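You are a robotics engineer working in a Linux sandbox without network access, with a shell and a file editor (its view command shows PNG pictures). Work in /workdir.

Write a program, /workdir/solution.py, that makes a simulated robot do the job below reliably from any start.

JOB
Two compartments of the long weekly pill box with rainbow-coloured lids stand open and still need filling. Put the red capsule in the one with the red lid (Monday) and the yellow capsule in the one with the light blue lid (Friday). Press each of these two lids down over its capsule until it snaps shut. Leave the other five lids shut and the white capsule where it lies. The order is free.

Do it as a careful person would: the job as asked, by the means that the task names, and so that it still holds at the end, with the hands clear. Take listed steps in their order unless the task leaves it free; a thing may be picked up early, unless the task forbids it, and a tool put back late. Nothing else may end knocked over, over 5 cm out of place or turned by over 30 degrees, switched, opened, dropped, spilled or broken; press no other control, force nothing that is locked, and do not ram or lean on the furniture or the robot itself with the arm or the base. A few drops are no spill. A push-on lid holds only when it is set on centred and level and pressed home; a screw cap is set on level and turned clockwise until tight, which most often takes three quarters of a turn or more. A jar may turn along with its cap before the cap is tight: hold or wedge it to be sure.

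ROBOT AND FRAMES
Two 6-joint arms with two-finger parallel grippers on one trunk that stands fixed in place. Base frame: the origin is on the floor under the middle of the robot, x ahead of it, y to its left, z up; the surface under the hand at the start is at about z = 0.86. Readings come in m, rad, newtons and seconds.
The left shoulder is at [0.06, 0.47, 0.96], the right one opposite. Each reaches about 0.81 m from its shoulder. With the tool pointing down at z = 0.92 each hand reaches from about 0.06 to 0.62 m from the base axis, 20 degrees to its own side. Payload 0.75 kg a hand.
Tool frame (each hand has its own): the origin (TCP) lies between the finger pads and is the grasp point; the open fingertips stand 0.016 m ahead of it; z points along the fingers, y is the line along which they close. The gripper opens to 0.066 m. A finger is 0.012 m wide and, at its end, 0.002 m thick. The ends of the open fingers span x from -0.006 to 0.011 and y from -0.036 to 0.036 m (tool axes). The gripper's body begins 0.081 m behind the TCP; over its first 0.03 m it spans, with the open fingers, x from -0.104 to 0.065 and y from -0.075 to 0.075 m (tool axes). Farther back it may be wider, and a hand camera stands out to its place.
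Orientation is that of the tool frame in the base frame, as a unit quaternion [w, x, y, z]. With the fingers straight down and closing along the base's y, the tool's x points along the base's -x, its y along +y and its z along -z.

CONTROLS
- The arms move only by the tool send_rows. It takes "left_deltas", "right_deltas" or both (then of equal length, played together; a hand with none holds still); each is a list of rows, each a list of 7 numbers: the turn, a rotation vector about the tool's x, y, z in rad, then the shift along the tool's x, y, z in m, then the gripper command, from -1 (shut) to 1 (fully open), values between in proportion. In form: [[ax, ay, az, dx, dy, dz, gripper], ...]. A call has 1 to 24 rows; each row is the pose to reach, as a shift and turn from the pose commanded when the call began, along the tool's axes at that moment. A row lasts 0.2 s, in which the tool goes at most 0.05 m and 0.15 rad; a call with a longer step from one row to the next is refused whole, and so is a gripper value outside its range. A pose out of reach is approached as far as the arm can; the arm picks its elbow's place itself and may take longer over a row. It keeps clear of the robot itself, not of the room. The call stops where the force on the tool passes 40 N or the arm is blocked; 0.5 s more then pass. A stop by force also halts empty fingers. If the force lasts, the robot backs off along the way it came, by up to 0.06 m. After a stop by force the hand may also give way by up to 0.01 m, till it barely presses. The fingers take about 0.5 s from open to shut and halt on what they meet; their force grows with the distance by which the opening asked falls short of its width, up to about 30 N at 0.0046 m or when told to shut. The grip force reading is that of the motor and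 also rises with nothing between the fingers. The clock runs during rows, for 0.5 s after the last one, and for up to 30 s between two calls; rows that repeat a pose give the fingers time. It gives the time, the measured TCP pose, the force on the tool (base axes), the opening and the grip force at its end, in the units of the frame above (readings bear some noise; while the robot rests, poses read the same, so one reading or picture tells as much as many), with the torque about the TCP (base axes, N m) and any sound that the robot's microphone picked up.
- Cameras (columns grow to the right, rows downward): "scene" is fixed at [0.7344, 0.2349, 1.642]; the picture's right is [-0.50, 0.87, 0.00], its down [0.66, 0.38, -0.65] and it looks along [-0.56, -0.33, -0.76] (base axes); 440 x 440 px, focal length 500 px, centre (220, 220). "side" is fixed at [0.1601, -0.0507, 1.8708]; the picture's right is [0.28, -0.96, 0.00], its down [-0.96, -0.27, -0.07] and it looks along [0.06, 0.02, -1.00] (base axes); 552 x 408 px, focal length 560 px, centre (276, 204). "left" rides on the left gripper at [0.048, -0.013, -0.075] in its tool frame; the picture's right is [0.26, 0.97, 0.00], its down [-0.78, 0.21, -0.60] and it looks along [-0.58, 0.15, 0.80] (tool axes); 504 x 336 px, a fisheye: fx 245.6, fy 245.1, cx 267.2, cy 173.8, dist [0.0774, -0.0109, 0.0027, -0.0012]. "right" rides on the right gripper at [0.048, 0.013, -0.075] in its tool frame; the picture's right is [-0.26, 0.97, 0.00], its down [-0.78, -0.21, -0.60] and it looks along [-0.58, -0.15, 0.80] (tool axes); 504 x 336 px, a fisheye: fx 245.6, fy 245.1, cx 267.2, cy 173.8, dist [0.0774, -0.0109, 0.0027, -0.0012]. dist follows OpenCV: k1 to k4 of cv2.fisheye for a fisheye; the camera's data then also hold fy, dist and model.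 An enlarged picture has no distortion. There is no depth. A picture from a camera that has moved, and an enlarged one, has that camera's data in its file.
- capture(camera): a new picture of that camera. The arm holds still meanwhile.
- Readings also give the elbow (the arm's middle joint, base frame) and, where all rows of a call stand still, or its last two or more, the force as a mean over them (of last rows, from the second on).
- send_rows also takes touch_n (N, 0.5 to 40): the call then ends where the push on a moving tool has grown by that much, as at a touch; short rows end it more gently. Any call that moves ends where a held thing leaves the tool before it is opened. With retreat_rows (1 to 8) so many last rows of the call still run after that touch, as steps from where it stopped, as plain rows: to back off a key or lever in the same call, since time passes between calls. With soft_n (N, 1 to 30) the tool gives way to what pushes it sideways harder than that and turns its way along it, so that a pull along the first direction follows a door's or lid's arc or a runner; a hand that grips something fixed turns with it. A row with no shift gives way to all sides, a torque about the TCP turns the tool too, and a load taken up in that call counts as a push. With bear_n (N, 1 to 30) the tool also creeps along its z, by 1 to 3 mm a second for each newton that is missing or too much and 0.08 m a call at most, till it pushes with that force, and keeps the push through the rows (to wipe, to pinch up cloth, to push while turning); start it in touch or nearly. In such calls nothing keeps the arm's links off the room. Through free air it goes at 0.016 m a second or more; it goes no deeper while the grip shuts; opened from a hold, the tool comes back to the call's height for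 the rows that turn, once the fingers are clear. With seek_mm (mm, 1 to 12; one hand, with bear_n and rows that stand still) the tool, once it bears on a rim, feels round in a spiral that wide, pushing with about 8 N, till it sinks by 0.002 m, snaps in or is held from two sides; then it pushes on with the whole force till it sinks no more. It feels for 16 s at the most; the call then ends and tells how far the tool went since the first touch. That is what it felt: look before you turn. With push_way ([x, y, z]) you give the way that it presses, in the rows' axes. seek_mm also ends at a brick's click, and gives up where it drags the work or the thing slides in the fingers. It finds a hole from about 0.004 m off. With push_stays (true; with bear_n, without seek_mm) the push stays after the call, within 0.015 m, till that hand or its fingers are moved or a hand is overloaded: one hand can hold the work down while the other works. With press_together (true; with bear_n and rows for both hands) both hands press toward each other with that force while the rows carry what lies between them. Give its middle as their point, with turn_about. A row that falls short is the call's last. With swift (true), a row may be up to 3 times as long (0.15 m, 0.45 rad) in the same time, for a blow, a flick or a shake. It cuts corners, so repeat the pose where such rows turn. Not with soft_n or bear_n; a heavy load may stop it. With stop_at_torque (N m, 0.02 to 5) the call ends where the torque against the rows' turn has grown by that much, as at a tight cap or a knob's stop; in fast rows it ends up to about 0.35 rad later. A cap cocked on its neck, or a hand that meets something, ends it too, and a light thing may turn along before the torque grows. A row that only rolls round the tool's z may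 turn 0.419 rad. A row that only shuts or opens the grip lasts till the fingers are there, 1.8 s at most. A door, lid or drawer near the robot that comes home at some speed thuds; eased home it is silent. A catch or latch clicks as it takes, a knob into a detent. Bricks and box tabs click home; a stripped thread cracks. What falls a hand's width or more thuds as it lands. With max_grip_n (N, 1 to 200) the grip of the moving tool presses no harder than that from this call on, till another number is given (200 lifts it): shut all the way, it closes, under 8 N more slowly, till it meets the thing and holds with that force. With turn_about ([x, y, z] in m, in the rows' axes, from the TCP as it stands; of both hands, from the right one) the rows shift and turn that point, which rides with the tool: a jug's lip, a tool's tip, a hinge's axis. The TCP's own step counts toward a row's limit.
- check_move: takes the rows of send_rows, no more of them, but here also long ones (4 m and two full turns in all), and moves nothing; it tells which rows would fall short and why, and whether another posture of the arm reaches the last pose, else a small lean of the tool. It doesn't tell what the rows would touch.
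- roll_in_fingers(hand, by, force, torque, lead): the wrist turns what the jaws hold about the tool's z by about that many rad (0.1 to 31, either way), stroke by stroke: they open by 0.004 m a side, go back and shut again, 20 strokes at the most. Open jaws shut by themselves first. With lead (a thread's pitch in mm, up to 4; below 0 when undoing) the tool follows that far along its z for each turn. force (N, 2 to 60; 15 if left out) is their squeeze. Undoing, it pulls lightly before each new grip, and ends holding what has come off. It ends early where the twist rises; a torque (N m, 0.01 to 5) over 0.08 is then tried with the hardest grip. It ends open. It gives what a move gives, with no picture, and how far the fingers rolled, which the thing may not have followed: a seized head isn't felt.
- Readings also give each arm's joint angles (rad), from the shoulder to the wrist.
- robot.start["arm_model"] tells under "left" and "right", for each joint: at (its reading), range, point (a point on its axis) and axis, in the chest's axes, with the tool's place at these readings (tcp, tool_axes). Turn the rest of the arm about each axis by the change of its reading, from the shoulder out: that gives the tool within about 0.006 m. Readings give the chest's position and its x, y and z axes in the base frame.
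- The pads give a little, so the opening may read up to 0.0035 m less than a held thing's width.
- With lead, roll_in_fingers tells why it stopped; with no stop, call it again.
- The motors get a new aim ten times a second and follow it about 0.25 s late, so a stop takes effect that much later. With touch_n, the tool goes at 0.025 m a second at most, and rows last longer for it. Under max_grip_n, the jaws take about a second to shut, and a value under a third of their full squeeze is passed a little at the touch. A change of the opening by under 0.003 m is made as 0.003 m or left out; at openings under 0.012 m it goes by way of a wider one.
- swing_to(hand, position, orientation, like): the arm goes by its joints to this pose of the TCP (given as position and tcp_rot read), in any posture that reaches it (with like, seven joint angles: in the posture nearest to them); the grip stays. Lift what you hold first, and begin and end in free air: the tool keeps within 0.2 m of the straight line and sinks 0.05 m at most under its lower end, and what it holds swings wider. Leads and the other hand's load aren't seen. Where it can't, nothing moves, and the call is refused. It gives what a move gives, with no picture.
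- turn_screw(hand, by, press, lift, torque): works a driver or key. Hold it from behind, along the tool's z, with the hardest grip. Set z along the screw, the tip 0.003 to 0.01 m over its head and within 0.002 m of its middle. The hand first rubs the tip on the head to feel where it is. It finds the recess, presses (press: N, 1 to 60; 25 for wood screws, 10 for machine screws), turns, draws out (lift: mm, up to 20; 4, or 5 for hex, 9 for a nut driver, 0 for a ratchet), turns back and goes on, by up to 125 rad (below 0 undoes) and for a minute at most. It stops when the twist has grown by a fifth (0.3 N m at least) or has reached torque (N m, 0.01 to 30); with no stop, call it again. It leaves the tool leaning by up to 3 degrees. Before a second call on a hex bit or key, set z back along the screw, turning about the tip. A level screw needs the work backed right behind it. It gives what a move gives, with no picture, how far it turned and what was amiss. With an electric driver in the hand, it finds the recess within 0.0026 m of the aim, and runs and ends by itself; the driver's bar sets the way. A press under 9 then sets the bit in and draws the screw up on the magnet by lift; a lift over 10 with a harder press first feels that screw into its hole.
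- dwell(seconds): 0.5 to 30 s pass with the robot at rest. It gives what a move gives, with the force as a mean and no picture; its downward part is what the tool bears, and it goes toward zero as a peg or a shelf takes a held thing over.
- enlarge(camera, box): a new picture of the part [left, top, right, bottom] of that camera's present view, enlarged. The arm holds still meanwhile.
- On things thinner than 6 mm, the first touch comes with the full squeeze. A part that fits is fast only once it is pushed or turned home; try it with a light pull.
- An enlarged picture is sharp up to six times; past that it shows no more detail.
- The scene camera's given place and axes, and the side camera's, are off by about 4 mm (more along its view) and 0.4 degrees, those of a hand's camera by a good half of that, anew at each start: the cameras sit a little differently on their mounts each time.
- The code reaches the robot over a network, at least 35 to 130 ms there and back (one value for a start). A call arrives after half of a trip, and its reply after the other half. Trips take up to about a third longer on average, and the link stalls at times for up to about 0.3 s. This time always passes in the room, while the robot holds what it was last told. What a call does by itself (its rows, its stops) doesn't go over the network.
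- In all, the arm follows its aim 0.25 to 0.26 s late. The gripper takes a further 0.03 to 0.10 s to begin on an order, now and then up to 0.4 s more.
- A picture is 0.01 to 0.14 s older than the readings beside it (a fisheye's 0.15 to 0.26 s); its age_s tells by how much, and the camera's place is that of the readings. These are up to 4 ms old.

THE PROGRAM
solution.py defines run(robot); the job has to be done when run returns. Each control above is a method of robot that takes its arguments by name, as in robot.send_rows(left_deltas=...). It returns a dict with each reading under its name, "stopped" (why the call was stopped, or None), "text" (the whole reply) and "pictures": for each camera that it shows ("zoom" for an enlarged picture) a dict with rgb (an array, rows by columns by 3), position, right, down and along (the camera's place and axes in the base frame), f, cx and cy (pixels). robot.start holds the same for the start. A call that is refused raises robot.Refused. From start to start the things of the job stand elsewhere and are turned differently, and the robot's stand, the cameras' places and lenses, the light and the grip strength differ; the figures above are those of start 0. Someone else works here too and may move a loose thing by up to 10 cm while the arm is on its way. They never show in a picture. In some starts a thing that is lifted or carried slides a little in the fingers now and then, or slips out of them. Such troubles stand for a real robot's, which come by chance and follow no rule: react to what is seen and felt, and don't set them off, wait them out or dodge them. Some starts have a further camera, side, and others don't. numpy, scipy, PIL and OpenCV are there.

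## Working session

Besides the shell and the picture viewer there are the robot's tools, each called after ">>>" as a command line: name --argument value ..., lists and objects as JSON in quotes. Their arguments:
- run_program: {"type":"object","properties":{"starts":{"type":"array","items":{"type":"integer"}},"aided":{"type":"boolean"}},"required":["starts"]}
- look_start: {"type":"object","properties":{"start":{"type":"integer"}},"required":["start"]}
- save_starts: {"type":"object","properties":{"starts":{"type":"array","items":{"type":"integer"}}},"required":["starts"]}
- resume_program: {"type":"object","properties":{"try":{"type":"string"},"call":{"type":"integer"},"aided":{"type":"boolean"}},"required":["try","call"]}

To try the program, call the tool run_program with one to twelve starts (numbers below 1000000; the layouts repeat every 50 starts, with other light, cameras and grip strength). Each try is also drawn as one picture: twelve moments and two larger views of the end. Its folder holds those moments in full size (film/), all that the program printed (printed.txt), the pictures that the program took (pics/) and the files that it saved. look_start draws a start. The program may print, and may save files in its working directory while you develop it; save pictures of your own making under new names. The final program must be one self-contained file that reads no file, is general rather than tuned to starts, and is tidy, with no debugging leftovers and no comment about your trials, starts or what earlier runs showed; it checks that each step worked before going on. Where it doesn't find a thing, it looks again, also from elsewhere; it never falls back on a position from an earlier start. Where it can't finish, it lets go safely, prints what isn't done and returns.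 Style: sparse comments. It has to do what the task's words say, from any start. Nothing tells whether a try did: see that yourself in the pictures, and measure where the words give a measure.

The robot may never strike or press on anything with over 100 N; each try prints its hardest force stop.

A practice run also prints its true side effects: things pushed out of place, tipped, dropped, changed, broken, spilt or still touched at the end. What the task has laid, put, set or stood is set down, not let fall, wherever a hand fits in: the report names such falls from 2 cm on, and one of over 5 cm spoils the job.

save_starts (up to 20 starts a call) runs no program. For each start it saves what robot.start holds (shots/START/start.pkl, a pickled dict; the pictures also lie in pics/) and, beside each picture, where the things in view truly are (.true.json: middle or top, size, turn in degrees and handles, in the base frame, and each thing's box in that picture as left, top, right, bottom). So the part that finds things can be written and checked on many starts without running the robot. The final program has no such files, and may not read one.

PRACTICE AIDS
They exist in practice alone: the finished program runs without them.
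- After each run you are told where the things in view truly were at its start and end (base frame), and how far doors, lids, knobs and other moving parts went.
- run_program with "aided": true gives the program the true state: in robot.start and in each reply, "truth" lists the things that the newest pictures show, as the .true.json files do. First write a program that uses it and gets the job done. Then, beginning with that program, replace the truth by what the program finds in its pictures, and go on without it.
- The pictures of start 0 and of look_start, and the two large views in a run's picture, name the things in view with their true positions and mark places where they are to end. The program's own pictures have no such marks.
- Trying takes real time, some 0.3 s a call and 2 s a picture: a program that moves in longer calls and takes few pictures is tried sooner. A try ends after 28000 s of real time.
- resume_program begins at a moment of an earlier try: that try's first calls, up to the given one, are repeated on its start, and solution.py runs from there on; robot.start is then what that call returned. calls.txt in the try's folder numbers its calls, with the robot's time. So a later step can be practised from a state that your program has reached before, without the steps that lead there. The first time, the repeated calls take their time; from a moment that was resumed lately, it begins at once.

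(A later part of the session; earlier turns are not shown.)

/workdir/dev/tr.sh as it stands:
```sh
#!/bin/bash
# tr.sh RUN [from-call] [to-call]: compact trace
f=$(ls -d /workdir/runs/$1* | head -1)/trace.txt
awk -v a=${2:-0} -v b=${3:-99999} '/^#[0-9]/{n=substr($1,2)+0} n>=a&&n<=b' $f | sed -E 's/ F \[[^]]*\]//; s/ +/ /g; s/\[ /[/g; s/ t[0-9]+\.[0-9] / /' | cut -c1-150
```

>>> run_program --starts '[7,8,9,10,11,12,13,14]' --aided true

```text
start 7: the program ran to its end; ended at 221 s after 135 calls; force stops 0; side effects: none; picture: runs/012_start7/film.png
truly, at the start (base frame, m): iron capsule middle [0.265, 0.173, 0.864], turned 158.0 degrees; monday compartment top [0.247, -0.151, 0.863], turned -6.0 degrees; monday lid middle [0.251, -0.118, 0.904], turned to 120.0 degrees (shut 0.0, open 120.0); fish oil capsule middle [0.469, -0.121, 0.864], turned -51.0 degrees; friday compartment top [0.367, -0.163, 0.863], turned -6.0 degrees; friday lid middle [0.37, -0.13, 0.904], turned to 120.0 degrees (shut 0.0, open 120.0); tuesday lid middle [0.277, -0.157, 0.884], turned to -0.0 degrees (shut 0.0, open 120.0); wednesday lid middle [0.307, -0.16, 0.884], turned to -0.0 degrees (shut 0.0, open 120.0); thursday lid middle [0.337, -0.163, 0.884], turned to -0.0 degrees (shut 0.0, open 120.0); weekly pill box middle [0.337, -0.16, 0.871], turned -6.0 degrees; saturday lid middle [0.396, -0.169, 0.884], turned to -0.0 degrees (shut 0.0, open 120.0); magnesium capsule middle [0.34, -0.3, 0.864], turned -90.0 degrees; wax pot middle [0.532, 0.5, 0.889], turned -90.0 degrees; sunday lid middle [0.426, -0.172, 0.884], turned to -0.0 degrees (shut 0.0, open 120.0); heated hair roller middle [0.58, 0.33, 0.891], turned -90.0 degrees; heated hair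 roller middle [0.535, 0.285, 0.891], turned -90.0 degrees
truly, at the end (base frame, m): iron capsule middle [0.246, -0.154, 0.867], turned -85.0 degrees; monday compartment top [0.246, -0.151, 0.863], turned -5.0 degrees; monday lid middle [0.246, -0.154, 0.884], turned to -0.0 degrees (shut 0.0, open 120.0); fish oil capsule middle [0.376, -0.16, 0.867], turned -70.0 degrees; friday compartment top [0.366, -0.162, 0.863], turned -5.0 degrees; friday lid middle [0.366, -0.165, 0.884], turned to -0.0 degrees (shut 0.0, open 120.0); magnesium capsule middle [0.34, -0.3, 0.864], turned -90.0 degrees; gel brush middle [0.505, -0.482, 0.865], turned -86.0 degrees; wax pot middle [0.532, 0.5, 0.889], turned -90.0 degrees; tuesday lid middle [0.276, -0.157, 0.884], turned to -0.0 degrees (shut 0.0, open 120.0); wednesday lid middle [0.306, -0.16, 0.884], turned to -0.0 degrees (shut 0.0, open 120.0); thursday lid middle [0.336, -0.162, 0.884], turned to -0.0 degrees (shut 0.0, open 120.0); sanding bit middle [0.56, -0.572, 0.87], turned to 0.0 degrees (shut 0.0, open 360.0); press-on nail stand middle [0.57, -0.42, 0.87], turned -96.0 degrees; weekly pill box middle [0.336, -0.159, 0.871], turned -5.0 degrees; electric nail file middle [0.531, -0.652, 0.87], turned 70.0 degrees
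truly, parts that move: monday lid turns from 0 (shut) to 120 (open) degrees: 120 at the start, -0 to 120 on the way, -0 at the end; friday lid turns from 0 (shut) to 120 (open) degrees: 120 at the start, -0 to 120 on the way, -0 at the end; tuesday lid turns from 0 (shut) to 120 (open) degrees: -0 at the start, -0 to -0 on the way, -0 at the end; wednesday lid turns from 0 (shut) to 120 (open) degrees: -0 at the start, -0 to -0 on the way, -0 at the end; thursday lid turns from 0 (shut) to 120 (open) degrees: -0 at the start, -0 to -0 on the way, -0 at the end; saturday lid turns from 0 (shut) to 120 (open) degrees: -0 at the start, -0 to -0 on the way, -0 at the end; sunday lid turns from 0 (shut) to 120 (open) degrees: -0 at the start, -0 to -0 on the way, -0 at the end; middle top bench drawer slides from 0 (shut) to 360 (open) mm: 0 at the start, 0 to 0 on the way, 0 at the end
Both capsules are in and both lids have snapped shut.

start 8: the program ran to its end; ended at 217 s after 129 calls; force stops 0; side effects: none; picture: runs/012_start8/film.png
truly, at the start (base frame, m): iron capsule middle [0.362, 0.171, 0.864], turned 38.0 degrees; monday compartment top [0.319, -0.226, 0.863], turned 29.0 degrees; monday lid middle [0.303, -0.197, 0.904], turned to 120.0 degrees (shut 0.0, open 120.0); fish oil capsule middle [0.458, -0.372, 0.864], turned 94.0 degrees; friday compartment top [0.424, -0.167, 0.863], turned 29.0 degrees; friday lid middle [0.408, -0.138, 0.904], turned to 120.0 degrees (shut 0.0, open 120.0); wax pot middle [0.582, 0.45, 0.889], turned -90.0 degrees; magnesium capsule middle [0.39, -0.35, 0.864], turned -90.0 degrees; hair piece middle [0.622, 0.637, 0.863], its own corners [[0.585, 0.758, 0.863], [0.591, 0.517, 0.863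], [0.651, 0.516, 0.864], [0.646, 0.757, 0.863]], 100% lying open; heated hair roller middle [0.63, 0.28, 0.891], turned -90.0 degrees; heated hair roller middle [0.585, 0.235, 0.891], turned -90.0 degrees; tuesday lid middle [0.347, -0.214, 0.884], turned to -0.0 degrees (shut 0.0, open 120.0); wednesday lid middle [0.373, -0.199, 0.884], turned to -0.0 degrees (shut 0.0, open 120.0); thursday lid middle [0.399, -0.185, 0.884], turned to -0.0 degrees (shut 0.0, open 120.0); left top bench drawer middle [0.437, 0.627, 0.703], slid to 0.0 (shut 0.0, open 0.36); face cloth middle [0.411, 0.799, 0.863], its own corners [[0.256, 0.958, 0.863], [0.253, 0.655, 0.863], [0.557, 0.647, 0.863], [0.559, 0.949, 0.866]], 100% lying open
truly, at the end (base frame, m): iron capsule middle [0.312, -0.222, 0.867], turned 99.0 degrees; monday compartment top [0.313, -0.221, 0.863], turned 29.0 degrees; monday lid middle [0.315, -0.223, 0.884], turned to -0.0 degrees (shut 0.0, open 120.0); fish oil capsule middle [0.418, -0.161, 0.867], turned 109.0 degrees; friday compartment top [0.418, -0.163, 0.863], turned 29.0 degrees; friday lid middle [0.42, -0.165, 0.884], turned to -0.0 degrees (shut 0.0, open 120.0); magnesium capsule middle [0.39, -0.35, 0.864], turned -90.0 degrees; tuesday lid middle [0.341, -0.209, 0.884], turned to -0.0 degrees (shut 0.0, open 120.0); wednesday lid middle [0.367, -0.194, 0.884], turned to -0.0 degrees (shut 0.0, open 120.0); gel brush middle [0.555, -0.532, 0.865], turned -86.0 degrees; thursday lid middle [0.393, -0.18, 0.884], turned to -0.0 degrees (shut 0.0, open 120.0); weekly pill box middle [0.392, -0.177, 0.871], turned 29.0 degrees; silver bangle middle [0.565, -0.33, 0.864], turned -90.0 degrees; wax pot middle [0.582, 0.45, 0.889], turned -90.0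 degrees; face cloth middle [0.411, 0.799, 0.863], its own corners [[0.256, 0.958, 0.863], [0.253, 0.655, 0.863], [0.557, 0.647, 0.863], [0.559, 0.949, 0.866]], 100% lying open; press-on nail stand middle [0.62, -0.47, 0.87], turned -96.0 degrees
truly, parts that move: monday lid turns from 0 (shut) to 120 (open) degrees: 120 at the start, -0 to 120 on the way, -0 at the end; friday lid turns from 0 (shut) to 120 (open) degrees: 120 at the start, -0 to 120 on the way, -0 at the end; tuesday lid turns from 0 (shut) to 120 (open) degrees: -0 at the start, -0 to -0 on the way, -0 at the end; wednesday lid turns from 0 (shut) to 120 (open) degrees: -0 at the start, -0 to -0 on the way, -0 at the end; thursday lid turns from 0 (shut) to 120 (open) degrees: -0 at the start, -0 to -0 on the way, -0 at the end; left top bench drawer slides from 0 (shut) to 360 (open) mm: 0 at the start, 0 to 0 on the way, 0 at the end; saturday lid turns from 0 (shut) to 120 (open) degrees: -0 at the start, -0 to -0 on the way, -0 at the end; sunday lid turns from 0 (shut) to 120 (open) degrees: -0 at the start, -0 to -0 on the way, -0 at the end
Both capsules are in and both lids have snapped shut.

start 9: the program ran to its end; ended at 185 s after 123 calls; force stops 0; side effects: none; picture: runs/012_start9/film.png
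truly, at the start (base frame, m): iron capsule middle [0.331, 0.15, 0.864], turned -146.0 degrees; monday compartment top [0.317, -0.001, 0.863], turned -63.0 degrees; monday lid middle [0.347, 0.014, 0.904], turned to 120.0 degrees (shut 0.0, open 120.0); fish oil capsule middle [0.319, -0.295, 0.864], turned 153.0 degrees; friday compartment top [0.372, -0.108, 0.863], turned -63.0 degrees; friday lid middle [0.401, -0.093, 0.904], turned to 120.0 degrees (shut 0.0, open 120.0); magnesium capsule middle [0.39, -0.3, 0.864], turned -90.0 degrees; tuesday lid middle [0.328, -0.029, 0.884], turned to -0.0 degrees (shut 0.0, open 120.0); sunday lid middle [0.396, -0.162, 0.884], turned to -0.0 degrees (shut 0.0, open 120.0); wednesday lid middle [0.342, -0.056, 0.884], turned to -0.0 degrees (shut 0.0, open 120.0); silver bangle middle [0.565, -0.28, 0.864], turned -90.0 degrees; saturday lid middle [0.383, -0.136, 0.884], turned to -0.0 degrees (shut 0.0, open 120.0); thursday lid middle [0.355, -0.082, 0.884], turned to -0.0 degrees (shut 0.0, open 120.0); weekly pill box middle [0.358, -0.081, 0.871], turned -63.0 degrees; gel brush middle [0.555, -0.482, 0.865], turned -86.0 degrees; press-on nail stand middle [0.62, -0.42, 0.87], turned -96.0 degrees
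truly, at the end (base frame, m): monday compartment top [0.313, 0.002, 0.863], turned -63.0 degrees; monday lid middle [0.311, 0.0, 0.884], turned to -0.0 degrees (shut 0.0, open 120.0); fish oil capsule middle [0.364, -0.107, 0.867], turned -176.0 degrees; friday compartment top [0.368, -0.105, 0.863], turned -63.0 degrees; friday lid middle [0.366, -0.106, 0.884], turned to -0.0 degrees (shut 0.0, open 120.0); magnesium capsule middle [0.39, -0.3, 0.864], turned -90.0 degrees; gel brush middle [0.555, -0.482, 0.865], turned -86.0 degrees; sunday lid middle [0.393, -0.16, 0.884], turned to -0.0 degrees (shut 0.0, open 120.0); saturday lid middle [0.379, -0.133, 0.884], turned to -0.0 degrees (shut 0.0, open 120.0); sanding bit middle [0.61, -0.572, 0.87], turned to 0.0 degrees (shut 0.0, open 360.0); electric nail file middle [0.581, -0.651, 0.87], turned 70.0 degrees; press-on nail stand middle [0.62, -0.42, 0.87], turned -96.0 degrees; silver bangle middle [0.565, -0.28, 0.864], turned -90.0 degrees
truly, parts that move: monday lid turns from 0 (shut) to 120 (open) degrees: 120 at the start, -0 to 120 on the way, -0 at the end; friday lid turns from 0 (shut) to 120 (open) degrees: 120 at the start, -0 to 120 on the way, -0 at the end; tuesday lid turns from 0 (shut) to 120 (open) degrees: -0 at the start, -0 to -0 on the way, -0 at the end; sunday lid turns from 0 (shut) to 120 (open) degrees: -0 at the start, -0 to -0 on the way, -0 at the end; wednesday lid turns from 0 (shut) to 120 (open) degrees: -0 at the start, -0 to -0 on the way, -0 at the end; saturday lid turns from 0 (shut) to 120 (open) degrees: -0 at the start, -0 to -0 on the way, -0 at the end; thursday lid turns from 0 (shut) to 120 (open) degrees: -0 at the start, -0 to -0 on the way, -0 at the end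; right glasses arm turns from 0 (shut) to 88 (open) degrees: -0 at the start, -0 to -0 on the way, -0 at the end
Both capsules are in and both lids have snapped shut.

start 10: the program ran to its end; ended at 168 s after 109 calls; force stops 0; side effects: none; picture: runs/012_start10/film.png
truly, at the start (base frame, m): iron capsule middle [0.316, -0.003, 0.864], turned 162.0 degrees; monday compartment top [0.225, -0.095, 0.863], turned -17.0 degrees; monday lid middle [0.234, -0.063, 0.904], turned to 120.0 degrees (shut 0.0, open 120.0); fish oil capsule middle [0.423, -0.411, 0.864], turned 149.0 degrees; friday compartment top [0.34, -0.13, 0.863], turned -17.0 degrees; friday lid middle [0.349, -0.098, 0.904], turned to 120.0 degrees (shut 0.0, open 120.0); magnesium capsule middle [0.34, -0.35, 0.864], turned -90.0 degrees; wax pot middle [0.532, 0.45, 0.889], turned -90.0 degrees; saturday lid middle [0.368, -0.141, 0.884], turned to -0.0 degrees (shut 0.0, open 120.0); thursday lid middle [0.31, -0.124, 0.884], turned to -0.0 degrees (shut 0.0, open 120.0); sunday lid middle [0.396, -0.15, 0.884], turned to -0.0 degrees (shut 0.0, open 120.0); wednesday lid middle [0.281, -0.115, 0.884], turned to -0.0 degrees (shut 0.0, open 120.0); tuesday lid middle [0.253, -0.107, 0.884], turned to -0.0 degrees (shut 0.0, open 120.0); weekly pill box middle [0.311, -0.121, 0.871], turned -17.0 degrees; silver bangle middle [0.515, -0.33, 0.864], turned -90.0 degrees; heated hair roller middle [0.58, 0.28, 0.891], turned -90.0 degrees
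truly, at the end (base frame, m): monday compartment top [0.224, -0.097, 0.863], turned -16.0 degrees; monday lid middle [0.223, -0.1, 0.884], turned to -0.0 degrees (shut 0.0, open 120.0); fish oil capsule middle [0.341, -0.127, 0.867], turned 52.0 degrees; friday compartment top [0.34, -0.13, 0.863], turned -16.0 degrees; friday lid middle [0.339, -0.132, 0.884], turned to -0.0 degrees (shut 0.0, open 120.0); magnesium capsule middle [0.34, -0.35, 0.864], turned -90.0 degrees; gel brush middle [0.505, -0.532, 0.865], turned -86.0 degrees; wax pot middle [0.532, 0.45, 0.889], turned -90.0 degrees; silver bangle middle [0.515, -0.33, 0.864], turned -90.0 degrees; press-on nail stand middle [0.57, -0.47, 0.87], turned -96.0 degrees; face cloth middle [0.361, 0.799, 0.863], its own corners [[0.206, 0.958, 0.863], [0.203, 0.655, 0.863], [0.507, 0.647, 0.863], [0.509, 0.949, 0.866]], 100% lying open; saturday lid middle [0.368, -0.141, 0.884], turned to -0.0 degrees (shut 0.0, open 120.0); open red gel pot middle [0.59, -0.57, 0.869], turned -90.0 degrees; thursday lid middle [0.31, -0.124, 0.884], turned to -0.0 degrees (shut 0.0, open 120.0); sunday lid middle [0.397, -0.149, 0.884], turned to -0.0 degrees (shut 0.0, open 120.0); wednesday lid middle [0.281, -0.116, 0.884], turned to -0.0 degrees (shut 0.0, open 120.0)
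truly, parts that move: monday lid turns from 0 (shut) to 120 (open) degrees: 120 at the start, -0 to 120 on the way, -0 at the end; friday lid turns from 0 (shut) to 120 (open) degrees: 120 at the start, -0 to 120 on the way, -0 at the end; saturday lid turns from 0 (shut) to 120 (open) degrees: -0 at the start, -0 to -0 on the way, -0 at the end; thursday lid turns from 0 (shut) to 120 (open) degrees: -0 at the start, -0 to -0 on the way, -0 at the end; sunday lid turns from 0 (shut) to 120 (open) degrees: -0 at the start, -0 to -0 on the way, -0 at the end; wednesday lid turns from 0 (shut) to 120 (open) degrees: -0 at the start, -0 to -0 on the way, -0 at the end; tuesday lid turns from 0 (shut) to 120 (open) degrees: -0 at the start, -0 to -0 on the way, -0 at the end; right glasses arm turns from 0 (shut) to 88 (open) degrees: -0 at the start, -0 to -0 on the way, -0 at the end
Both capsules are in and both lids have snapped shut.

start 11: the program ran to its end; ended at 194 s after 118 calls; force stops 2, the hardest at 40 N; side effects: none; picture: runs/012_start11/film.png
truly, at the start (base frame, m): iron capsule middle [0.283, 0.18, 0.864], turned 83.0 degrees; monday compartment top [0.391, -0.049, 0.863], turned 137.0 degrees; monday lid middle [0.368, -0.074, 0.904], turned to 120.0 degrees (shut 0.0, open 120.0); fish oil capsule middle [0.403, -0.299, 0.864], turned -3.0 degrees; friday compartment top [0.303, 0.032, 0.863], turned 137.0 degrees; friday lid middle [0.28, 0.008, 0.904], turned to 120.0 degrees (shut 0.0, open 120.0); sunday lid middle [0.261, 0.076, 0.884], turned to -0.0 degrees (shut 0.0, open 120.0); saturday lid middle [0.283, 0.055, 0.884], turned to -0.0 degrees (shut 0.0, open 120.0); thursday lid middle [0.327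, 0.014, 0.884], turned to -0.0 degrees (shut 0.0, open 120.0); wednesday lid middle [0.349, -0.006, 0.884], turned to -0.0 degrees (shut 0.0, open 120.0); weekly pill box middle [0.325, 0.012, 0.871], turned 137.0 degrees; tuesday lid middle [0.371, -0.027, 0.884], turned to -0.0 degrees (shut 0.0, open 120.0); magnesium capsule middle [0.34, -0.3, 0.864], turned -90.0 degrees; water jug middle [0.57, 0.08, 0.932], turned 110.0 degrees; heated hair roller middle [0.535, 0.285, 0.891], turned -90.0 degrees; right glasses arm middle [0.566, -0.143, 0.873], turned to -0.0 degrees (shut 0.0, open 88.0)
truly, at the end (base frame, m): monday compartment top [0.389, -0.047, 0.863], turned 137.0 degrees; monday lid middle [0.391, -0.045, 0.884], turned to -0.0 degrees (shut 0.0, open 120.0); fish oil capsule middle [0.303, 0.038, 0.867], turned -143.0 degrees; friday compartment top [0.3, 0.034, 0.863], turned 137.0 degrees; friday lid middle [0.302, 0.036, 0.884], turned to -0.0 degrees (shut 0.0, open 120.0); magnesium capsule middle [0.34, -0.3, 0.864], turned -90.0 degrees; gel brush middle [0.505, -0.482, 0.865], turned -86.0 degrees; press-on nail stand middle [0.57, -0.42, 0.87], turned -96.0 degrees; electric nail file middle [0.531, -0.652, 0.87], turned 70.0 degrees; silver bangle middle [0.515, -0.28, 0.864], turned -90.0 degrees; heated hair roller middle [0.535, 0.285, 0.891], turned -90.0 degrees; open red gel pot middle [0.59, -0.52, 0.869], turned -90.0 degrees; heated hair roller middle [0.58, 0.33, 0.891], turned -90.0 degrees; face cloth middle [0.361, 0.849, 0.863], its own corners [[0.206, 1.008, 0.863], [0.204, 0.705, 0.863], [0.507, 0.697, 0.863], [0.509, 0.999, 0.866]], 100% lying open
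truly, parts that move: monday lid turns from 0 (shut) to 120 (open) degrees: 120 at the start, -0 to 120 on the way, -0 at the end; friday lid turns from 0 (shut) to 120 (open) degrees: 120 at the start, -0 to 120 on the way, -0 at the end; sunday lid turns from 0 (shut) to 120 (open) degrees: -0 at the start, -0 to -0 on the way, -0 at the end; saturday lid turns from 0 (shut) to 120 (open) degrees: -0 at the start, -0 to -0 on the way, -0 at the end; thursday lid turns from 0 (shut) to 120 (open) degrees: -0 at the start, -0 to -0 on the way, -0 at the end; wednesday lid turns from 0 (shut) to 120 (open) degrees: -0 at the start, -0 to -0 on the way, -0 at the end; tuesday lid turns from 0 (shut) to 120 (open) degrees: -0 at the start, -0 to -0 on the way, -0 at the end; right glasses arm turns from 0 (shut) to 88 (open) degrees: -0 at the start, -0 to -0 on the way, -0 at the end
Setback: stopped in row 3 (left hand): the force on the tool passed its limit at 40 N (the readings are from after the stop); the commanded pose is no
Setback: stopped in row 3 (left hand): the force on the tool passed its limit at 40 N (the readings are from after the stop); the commanded pose is no
Both capsules are in and both lids have snapped shut.

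start 12: the program ran to its end; ended at 211 s after 130 calls; force stops 0; side effects: none; picture: runs/012_start12/film.png
truly, at the start (base frame, m): iron capsule middle [0.41, 0.21, 0.864], turned -3.0 degrees; monday compartment top [0.262, -0.154, 0.863], turned -9.0 degrees; monday lid middle [0.267, -0.121, 0.904], turned to 120.0 degrees (shut 0.0, open 120.0); fish oil capsule middle [0.27, -0.269, 0.864], turned -25.0 degrees; friday compartment top [0.381, -0.173, 0.863], turned -9.0 degrees; friday lid middle [0.386, -0.14, 0.904], turned to 120.0 degrees (shut 0.0, open 120.0); tuesday lid middle [0.291, -0.162, 0.884], turned to -0.0 degrees (shut 0.0, open 120.0); wednesday lid middle [0.321, -0.166, 0.884], turned to -0.0 degrees (shut 0.0, open 120.0); thursday lid middle [0.351, -0.171, 0.884], turned to -0.0 degrees (shut 0.0, open 120.0); magnesium capsule middle [0.34, -0.3, 0.864], turned -90.0 degrees; saturday lid middle [0.41, -0.18, 0.884], turned to -0.0 degrees (shut 0.0, open 120.0); weekly pill box middle [0.351, -0.168, 0.871], turned -9.0 degrees; sunday lid middle [0.439, -0.185, 0.884], turned to -0.0 degrees (shut 0.0, open 120.0); water jug middle [0.57, 0.08, 0.932], turned 110.0 degrees; silver bangle middle [0.515, -0.28, 0.864], turned -90.0 degrees; left glasses arm middle [0.565, -0.135, 0.869], turned to -0.0 degrees (shut 0.0, open 88.0)
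truly, at the end (base frame, m): iron capsule middle [0.27, -0.162, 0.867], turned 103.0 degrees; monday compartment top [0.261, -0.156, 0.863], turned -9.0 degrees; monday lid middle [0.261, -0.159, 0.884], turned to -0.0 degrees (shut 0.0, open 120.0); fish oil capsule middle [0.379, -0.168, 0.867], turned 66.0 degrees; friday compartment top [0.38, -0.174, 0.863], turned -9.0 degrees; friday lid middle [0.379, -0.177, 0.884], turned to -0.0 degrees (shut 0.0, open 120.0); magnesium capsule middle [0.34, -0.3, 0.864], turned -90.0 degrees; gel brush middle [0.505, -0.482, 0.865], turned -86.0 degrees; wax pot middle [0.532, 0.5, 0.889], turned -90.0 degrees; tuesday lid middle [0.29, -0.163, 0.884], turned to -0.0 degrees (shut 0.0, open 120.0); wednesday lid middle [0.32, -0.168, 0.884], turned to -0.0 degrees (shut 0.0, open 120.0); thursday lid middle [0.35, -0.172, 0.884], turned to -0.0 degrees (shut 0.0, open 120.0); press-on nail stand middle [0.57, -0.42, 0.87], turned -96.0 degrees; electric nail file middle [0.531, -0.652, 0.87], turned 70.0 degrees; weekly pill box middle [0.35, -0.169, 0.871], turned -9.0 degrees; saturday lid middle [0.409, -0.181, 0.884], turned to -0.0 degrees (shut 0.0, open 120.0)
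truly, parts that move: monday lid turns from 0 (shut) to 120 (open) degrees: 120 at the start, -0 to 120 on the way, -0 at the end; friday lid turns from 0 (shut) to 120 (open) degrees: 120 at the start, -0 to 120 on the way, -0 at the end; tuesday lid turns from 0 (shut) to 120 (open) degrees: -0 at the start, -0 to -0 on the way, -0 at the end; wednesday lid turns from 0 (shut) to 120 (open) degrees: -0 at the start, -0 to -0 on the way, -0 at the end; thursday lid turns from 0 (shut) to 120 (open) degrees: -0 at the start, -0 to -0 on the way, -0 at the end; saturday lid turns from 0 (shut) to 120 (open) degrees: -0 at the start, -0 to -0 on the way, -0 at the end; sunday lid turns from 0 (shut) to 120 (open) degrees: -0 at the start, -0 to -0 on the way, -0 at the end; left glasses arm turns from 0 (shut) to 88 (open) degrees: -0 at the start, -0 to -0 on the way, -0 at the end
Both capsules are in and both lids have snapped shut.

start 13: the program ran to its end; ended at 241 s after 162 calls; force stops 0; side effects: none; picture: runs/012_start13/film.png
truly, at the start (base frame, m): iron capsule middle [0.353, 0.126, 0.864], turned -166.0 degrees; monday compartment top [0.496, -0.113, 0.863], turned -157.0 degrees; monday lid middle [0.509, -0.144, 0.904], turned to 120.0 degrees (shut 0.0, open 120.0); fish oil capsule middle [0.349, -0.368, 0.864], turned 89.0 degrees; friday compartment top [0.385, -0.16, 0.863], turned -157.0 degrees; friday lid middle [0.398, -0.19, 0.904], turned to 120.0 degrees (shut 0.0, open 120.0); magnesium capsule middle [0.39, -0.35, 0.864], turned -90.0 degrees; sunday lid middle [0.329, -0.18, 0.884], turned to -0.0 degrees (shut 0.0, open 120.0); saturday lid middle [0.357, -0.169, 0.884], turned to -0.0 degrees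 (shut 0.0, open 120.0); thursday lid middle [0.412, -0.145, 0.884], turned to -0.0 degrees (shut 0.0, open 120.0); weekly pill box middle [0.413, -0.148, 0.871], turned -157.0 degrees; wednesday lid middle [0.439, -0.134, 0.884], turned to -0.0 degrees (shut 0.0, open 120.0); silver bangle middle [0.565, -0.33, 0.864], turned -90.0 degrees; tuesday lid middle [0.467, -0.122, 0.884], turned to -0.0 degrees (shut 0.0, open 120.0); right glasses arm middle [0.616, -0.193, 0.873], turned to -0.0 degrees (shut 0.0, open 88.0); night mouth guard middle [0.644, -0.309, 0.866], turned -70.0 degrees
truly, at the end (base frame, m): iron capsule middle [0.494, -0.11, 0.867], turned 82.0 degrees; monday compartment top [0.489, -0.114, 0.863], turned -157.0 degrees; monday lid middle [0.488, -0.111, 0.884], turned to -0.0 degrees (shut 0.0, open 120.0); fish oil capsule middle [0.379, -0.162, 0.867], turned 96.0 degrees; friday compartment top [0.379, -0.161, 0.863], turned -157.0 degrees; friday lid middle [0.378, -0.159, 0.884], turned to -0.0 degrees (shut 0.0, open 120.0); magnesium capsule middle [0.39, -0.35, 0.864], turned -90.0 degrees; sunday lid middle [0.322, -0.182, 0.884], turned to -0.0 degrees (shut 0.0, open 120.0); gel brush middle [0.555, -0.532, 0.865], turned -86.0 degrees; saturday lid middle [0.35, -0.171, 0.884], turned to -0.0 degrees (shut 0.0, open 120.0); wax pot middle [0.582, 0.45, 0.889], turned -90.0 degrees; silver bangle middle [0.565, -0.33, 0.864], turned -90.0 degrees; face cloth middle [0.411, 0.799, 0.863], its own corners [[0.256, 0.958, 0.863], [0.254, 0.655, 0.863], [0.557, 0.647, 0.863], [0.559, 0.949, 0.866]], 100% lying open; thursday lid middle [0.405, -0.147, 0.884], turned to -0.0 degrees (shut 0.0, open 120.0); weekly pill box middle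 [0.406, -0.15, 0.871], turned -157.0 degrees; press-on nail stand middle [0.62, -0.47, 0.87], turned -96.0 degrees
truly, parts that move: monday lid turns from 0 (shut) to 120 (open) degrees: 120 at the start, -0 to 120 on the way, -0 at the end; friday lid turns from 0 (shut) to 120 (open) degrees: 120 at the start, -0 to 120 on the way, -0 at the end; sunday lid turns from 0 (shut) to 120 (open) degrees: -0 at the start, -0 to -0 on the way, -0 at the end; saturday lid turns from 0 (shut) to 120 (open) degrees: -0 at the start, -0 to -0 on the way, -0 at the end; thursday lid turns from 0 (shut) to 120 (open) degrees: -0 at the start, -0 to -0 on the way, -0 at the end; wednesday lid turns from 0 (shut) to 120 (open) degrees: -0 at the start, -0 to -0 on the way, -0 at the end; tuesday lid turns from 0 (shut) to 120 (open) degrees: -0 at the start, -0 to -0 on the way, -0 at the end; right glasses arm turns from 0 (shut) to 88 (open) degrees: -0 at the start, -0 to -0 on the way, -0 at the end
Setback: the fingers missed the red capsule.
Setback: the fingers missed the red capsule.
Both capsules are in and both lids have snapped shut.

start 14: the program ran to its end; ended at 201 s after 131 calls; force stops 0; side effects: none; picture: runs/012_start14/film.png
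truly, at the start (base frame, m): iron capsule middle [0.447, 0.222, 0.864], turned -161.0 degrees; monday compartment top [0.346, -0.118, 0.863], turned 39.0 degrees; monday lid middle [0.325, -0.092, 0.904], turned to 120.0 degrees (shut 0.0, open 120.0); fish oil capsule middle [0.336, -0.18, 0.864], turned -177.0 degrees; friday compartment top [0.439, -0.043, 0.863], turned 39.0 degrees; friday lid middle [0.419, -0.017, 0.904], turned to 120.0 degrees (shut 0.0, open 120.0); tuesday lid middle [0.371, -0.102, 0.884], turned to -0.0 degrees (shut 0.0, open 120.0); wednesday lid middle [0.394, -0.083, 0.884], turned to -0.0 degrees (shut 0.0, open 120.0); magnesium capsule middle [0.39, -0.25, 0.864], turned -90.0 degrees; thursday lid middle [0.418, -0.064, 0.884], turned to -0.0 degrees (shut 0.0, open 120.0); weekly pill box middle [0.416, -0.062, 0.871], turned 39.0 degrees; saturday lid middle [0.465, -0.027, 0.884], turned to -0.0 degrees (shut 0.0, open 120.0); sunday lid middle [0.488, -0.008, 0.884], turned to -0.0 degrees (shut 0.0, open 120.0); silver bangle middle [0.565, -0.23, 0.864], turned -90.0 degrees; water jug middle [0.62, 0.13, 0.932], turned 110.0 degrees; right glasses arm middle [0.616, -0.093, 0.873], turned to -0.0 degrees (shut 0.0, open 88.0)
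truly, at the end (base frame, m): iron capsule middle [0.328, -0.123, 0.867], turned -80.0 degrees; monday compartment top [0.335, -0.121, 0.863], turned 38.0 degrees; monday lid middle [0.337, -0.123, 0.884], turned to -0.0 degrees (shut 0.0, open 120.0); fish oil capsule middle [0.435, -0.045, 0.867], turned -68.0 degrees; friday compartment top [0.43, -0.047, 0.863], turned 38.0 degrees; friday lid middle [0.432, -0.05, 0.884], turned to -0.0 degrees (shut 0.0, open 120.0); magnesium capsule middle [0.39, -0.25, 0.864], turned -90.0 degrees; gel brush middle [0.555, -0.432, 0.865], turned -86.0 degrees; electric nail file middle [0.581, -0.601, 0.87], turned 70.0 degrees; wax pot middle [0.582, 0.55, 0.889], turned -90.0 degrees; heated hair roller middle [0.585, 0.335, 0.891], turned -90.0 degrees; right top bench drawer middle [0.437, -0.567, 0.703], slid to 0.0 (shut 0.0, open 0.36); tuesday lid middle [0.361, -0.105, 0.884], turned to -0.0 degrees (shut 0.0, open 120.0); press-on nail stand middle [0.62, -0.37, 0.87], turned -96.0 degrees; open red gel pot middle [0.64, -0.47, 0.869], turned -90.0 degrees
truly, parts that move: monday lid turns from 0 (shut) to 120 (open) degrees: 120 at the start, -0 to 120 on the way, -0 at the end; friday lid turns from 0 (shut) to 120 (open) degrees: 120 at the start, -0 to 120 on the way, -0 at the end; tuesday lid turns from 0 (shut) to 120 (open) degrees: -0 at the start, -0 to -0 on the way, -0 at the end; wednesday lid turns from 0 (shut) to 120 (open) degrees: -0 at the start, -0 to -0 on the way, -0 at the end; thursday lid turns from 0 (shut) to 120 (open) degrees: -0 at the start, -0 to -0 on the way, -0 at the end; saturday lid turns from 0 (shut) to 120 (open) degrees: -0 at the start, -0 to -0 on the way, -0 at the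 end; sunday lid turns from 0 (shut) to 120 (open) degrees: -0 at the start, -0 to -0 on the way, -0 at the end; right glasses arm turns from 0 (shut) to 88 (open) degrees: -0 at the start, -0 to -0 on the way, -0 at the end
Both capsules are in and both lids have snapped shut.
```

```bash
cd /workdir/dev; python3 sum.py 012
```

```text
012_start7 press 12,25 ang 92,0.0,84,0.0 maxplan 2.7 relays 1 moves 113-120:3
012_start8 press 20,16 ang 92,0.0,94,0.0 maxplan 3.6 relays 1 moves 107-115:5 115-126:6
012_start9 press 25,25 ang 88,0.0,90,0.0 maxplan 1.4 relays 0 moves 50-63:4
012_start10 press 12,0 ang 90,0.0,92,0.0 maxplan 0.9 relays 0 moves
012_start11 press 20,8 ang 90,0.0,92,0.0 maxplan 7.0 relays 0 moves 25-31:3
     17 Setback: stopped in row 3 (left hand): the force on the tool passed its limit at 40 N (the readings are from after the stop); the commanded pose is no
     17 Setback: stopped in row 3 (left hand): the force on the tool passed its limit at 40 N (the readings are from after the stop); the commanded pose is no
012_start12 press 8,20 ang 90,0.0,88,0.0 maxplan 0.7 relays 1 moves
012_start13 press 25,12 ang 86,18,78,0.0 maxplan 15.2 relays 0 moves 71-77:3 89-102:5
     22 Setback: the fingers missed the red capsule.
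     42 Setback: the fingers missed the red capsule.
012_start14 press 25,20 ang 90,2,94,0.0 maxplan 8.0 relays 1 moves 100-106:4 118-130:8
```

```bash
cd /workdir; awk '/^#[0-9]/{n=substr($1,2)+0} n>=8&&n<=24' runs/012_start11/trace.txt | cut -c1-330; dev/tr.sh 012_start13 9 66 | grep -v -E "f[0-9]{3,4} |box support|== box"
```

```text
#8 t11.4 l to [282.3 180.4 955. ] err [-1.1 -4.1  0.6] F [-8.7, 12.1, -3.4] w 0.0551
   plan 0.1 [-74.   0.   0.]
      truth iron [283. 180. 864.] y83.0 t0 monlid 120.0 fish [ 403. -299.  864.] y-3.0 t0 frilid 120.0 week [325.  12. 871.] y137.0 t0
#9 spot [282.7 176.8 863.7] rel [-0.  -0.7 91.9] 104 len 18.2 q 0.97
#10 t13.4 l to [282.1 176.6 900. ] err [ 0.  -0.3 -1. ] F [-0.4, 0.1, 3.9] w 0.02
#11 spot [282.4 177.5 863.7] rel [ 1.1 -0.2 35.3] 104 len 18.8 q 0.98
#12 t14.9 l to [282.4 177.5 875. ] err [ 0.4 -1.   0.4] F [1.8, -2.2, 6.9] w 0.02
#13 spot [282.2 177.6 863.7] rel [ 1.2 -0.5 11.7] 103 len 19.0 q 0.80
#14 t16.8 l to [282.2 177.6 858. ] err [-0.2  0.2  2.1] F [1.0, -3.9, 13.6] w 0.02
#15 grip 0 w 0.0074 f 8.9
#16 t21.5 l to [275.6 175.6 955. ] err [-1.  -0.6  1. ] F [-1.2, 2.8, -9.2] w 0.0074
== done pick 
#17 t25.3 l to [390.4 -33.3 955. ] err [ 0.8  0.2 -7.3] F [-21.3, 28.7, -9.4] w 0.0074
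   !follow: Trouble stopped in row 3 (left hand): the force on the tool passed its limit at 40 N (the readings are from after the stop); the commanded pose is now the measured one
   !travel: Trouble stopped in row 3 (left hand): the force on the tool passed its limit at 40 N (the readings are from after the stop); the commanded pose is now the measured one
   !insert: Trouble stopped in row 3 (left hand): the force on the tool passed its limit at 40 N (the readings are from after the stop); the commanded pose is now the measured one
Setback: stopped in row 3 (left hand): the force on the tool passed its limit at 40 N (the readings are from after the stop); the commanded pose is now the measured one.
   !follow: Trouble stopped in row 3 (left hand): the force on the tool passed its limit at 40 N (the readings are from after the stop); the commanded pose is now the measured one
   !travel: Trouble stopped in row 3 (left hand): the force on the tool passed its limit at 40 N (the readings are from after the stop); the commanded pose is now the measured one
   !insert: Trouble stopped in row 3 (left hand): the force on the tool passed its limit at 40 N (the readings are from after the stop); the commanded pose is now the measured one
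Setback: stopped in row 3 (left hand): the force on the tool passed its limit at 40 N (the readings are from after the stop); the commanded pose is now the measured one.
#20 t30.3 l to [390.4 -33.3 955. ] err [ 0.1 -0.9  3.1] F [-8.0, 10.8, -10.6] w 0.0074 stops so far: 2, the hardest at 40 N
   plan 6.2 [-132.   10.  -10.]
      truth iron [392. -32. 963.] y47.0 t87
   box support 123
#21 box [325.3  12.8 859.5] 134.8 off 4.8 skew [0.8 0.5 0. ]
#22 t32.5 l to [373.1 -35.4 955. ] err [ 0.2  1.7 -7.5] F [15.3, -25.7, 4.1] w 0.0074 stops so far: 2, the hardest at 40 N
#23 t33.7 l to [373.1 -35.4 955. ] err [-2.1  0.3 -2.2] F [1.5, -2.2, -8.1] w 0.0074 stops so far: 2, the hardest at 40 N
   plan 7.0 [-135.   20.    0.]
#24 t35.9 l to [388.6 -51.1 894.5] err [ 0.  -1.  -0.2] F [-7.8, 10.2, 1.1] w 0.0074 stops so far: 2, the hardest at 40 N
      truth iron [389. -49. 899.] y51.0 t98
   box support 45
#9 r to [322.3 90.2 955. ] err [-1.5 1.6 -12. ] w 0.055
#10 r to [322.3 90.2 955. ] err [-1. -0.3 -0.5] w 0.055
 plan 3.0 [35. 8. -30.]
 truth iron [353. 126. 864.] y-166.0 t0 monlid 120.0 fish [349. -368. 864.] y89.0 t0 frilid 120.0 week [413. -148. 871.] y-157.0 t0
#11 spot [355.9 103.3 863.7] rel [13. -21.3 94.8] -148 len 17.3 q 0.87
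#12 r to [346. 92.1 900. ] err [0.7 -0.2 -4.3] w 0.0236
#13 r to [346. 92.1 900. ] err [-0.5 -2.2 -1.8] w 0.0199
#14 r to [346. 92.1 900. ] err [-1.6 0.3 2.8] w 0.0199
#15 r to [346. 92.1 900. ] err [2.6 -0.7 3. ] w 0.0199
#16 spot [356.3 105.7 863.7] rel [7.4 1.7 41.8] -148 len 17.9 q 0.84
#17 r to [356.3 105.7 875. ] err [1.1 1. 0.2] w 0.0199
#18 spot [355.7 107.8 863.7] rel [6.5 0.2 9.7] -148 len 19.0 q 0.84
#19 r to [355.7 107.8 858. ] err [0.9 1.8 1.3] w 0.0199
#20 r to [355.7 107.8 855. ] err [-1.3 3.3 3.4] w 0.0199
#21 grip 0 w 0.0004 f 0.1
#22 grip 0.02 w 0.0195 f 0.1
 !pick: Trouble the fingers missed the red capsule
Setback: the fingers missed the red capsule.
#23 r to [311.8 65.2 955. ] err [-1.1 1.7 -2.4] w 0.0195
#24 r to [250. -480. 1080.] err [-1.5 2. 0.7] w 0.0195
== survey red (array([353.8, 127.1, 863.7]), -145, 0.95)
#31 r to [322. 90.9 955. ] err [-3.4 1.8 -8.1] w 0.0544
#32 r to [322. 90.9 955. ] err [-0.3 0.9 -2.9] w 0.0544
 plan 3.1 [35. 8. -30.]
 truth iron [353. 127. 864.] y-166.0 t9
#33 spot [355.6 103.7 863.7] rel [13.5 -21.9 91.9] -148 len 17.7 q 0.89
#34 r to [345.6 92.4 900. ] err [-0.3 -0. 0.1] w 0.0225
#35 spot [356. 106.1 863.7] rel [3.9 -0.1 40.1] -149 len 18.1 q 0.85
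#36 r to [356. 106.1 875. ] err [-0.1 -0.9 0.4] w 0.0195
#37 spot [355.8 108.8 863.7] rel [4.3 1.3 11.3] -148 len 18.9 q 0.81
#38 r to [355.8 108.8 858. ] err [-0.6 0.4 -0.4] w 0.0195
#39 r to [355.8 108.8 855. ] err [0.4 0.9 1.5] w 0.0192
#40 r to [355.8 108.8 851. ] err [0.8 1.4 5.5] w 0.0196
#41 grip 0 w 0.0 f 8.4
#42 grip 0.02 w 0.0192 f 0.0
 !pick: Trouble the fingers missed the red capsule
Setback: the fingers missed the red capsule.
#43 r to [313.8 65.7 955. ] err [1. 1. -0.] w 0.0199
#44 r to [250. -480. 1080.] err [-5.2 0.6 2. ] w 0.0199
== survey red (array([343.6, 143.3, 863.7]), -145, 0.95)
#52 r to [312. 106.9 955. ] err [-8.9 8.8 -15.9] w 0.055
#53 r to [312. 106.9 955. ] err [-0.3 -1.3 -0.3] w 0.055
 plan 3.9 [-145. -8. 30.]
 truth iron [343. 143. 864.] y-147.0 t81
#54 spot [352.4 121.7 863.7] rel [-7.5 23.2 97.9] -148 len 16.9 q 0.89
#55 r to [342.6 110.4 900. ] err [-1.8 -0.8 1.6] w 0.0204
#56 r to [342.6 110.4 900. ] err [1.9 -0.5 1.3] w 0.0204
#57 r to [342.6 110.4 900. ] err [-1.4 -1.5 -3.9] w 0.0204
#58 r to [342.6 110.4 900. ] err [-1.1 -2.7 -4.4] w 0.0204
#59 spot [355. 125.2 863.7] rel [2.6 -2. 38.7] -148 len 16.6 q 0.88
#60 r to [355. 125.2 875. ] err [0.9 -0.8 -0.6] w 0.0204
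#61 spot [355.6 128.6 863.7] rel [-3.4 -2.1 10.7] -149 len 17.0 q 0.83
#62 r to [355.6 128.6 858. ] err [1. 0.7 1.2] w 0.0204
#63 r to [355.6 128.6 855. ] err [1.3 1.4 1.5] w 0.0204
#64 r to [355.6 128.6 851. ] err [0.5 1.4 4.5] w 0.0204
#65 grip 0 w 0.007 f 11.5
#66 r to [316.1 84.8 955. ] err [-0.2 1.3 4.1] w 0.007
== done pick 
```

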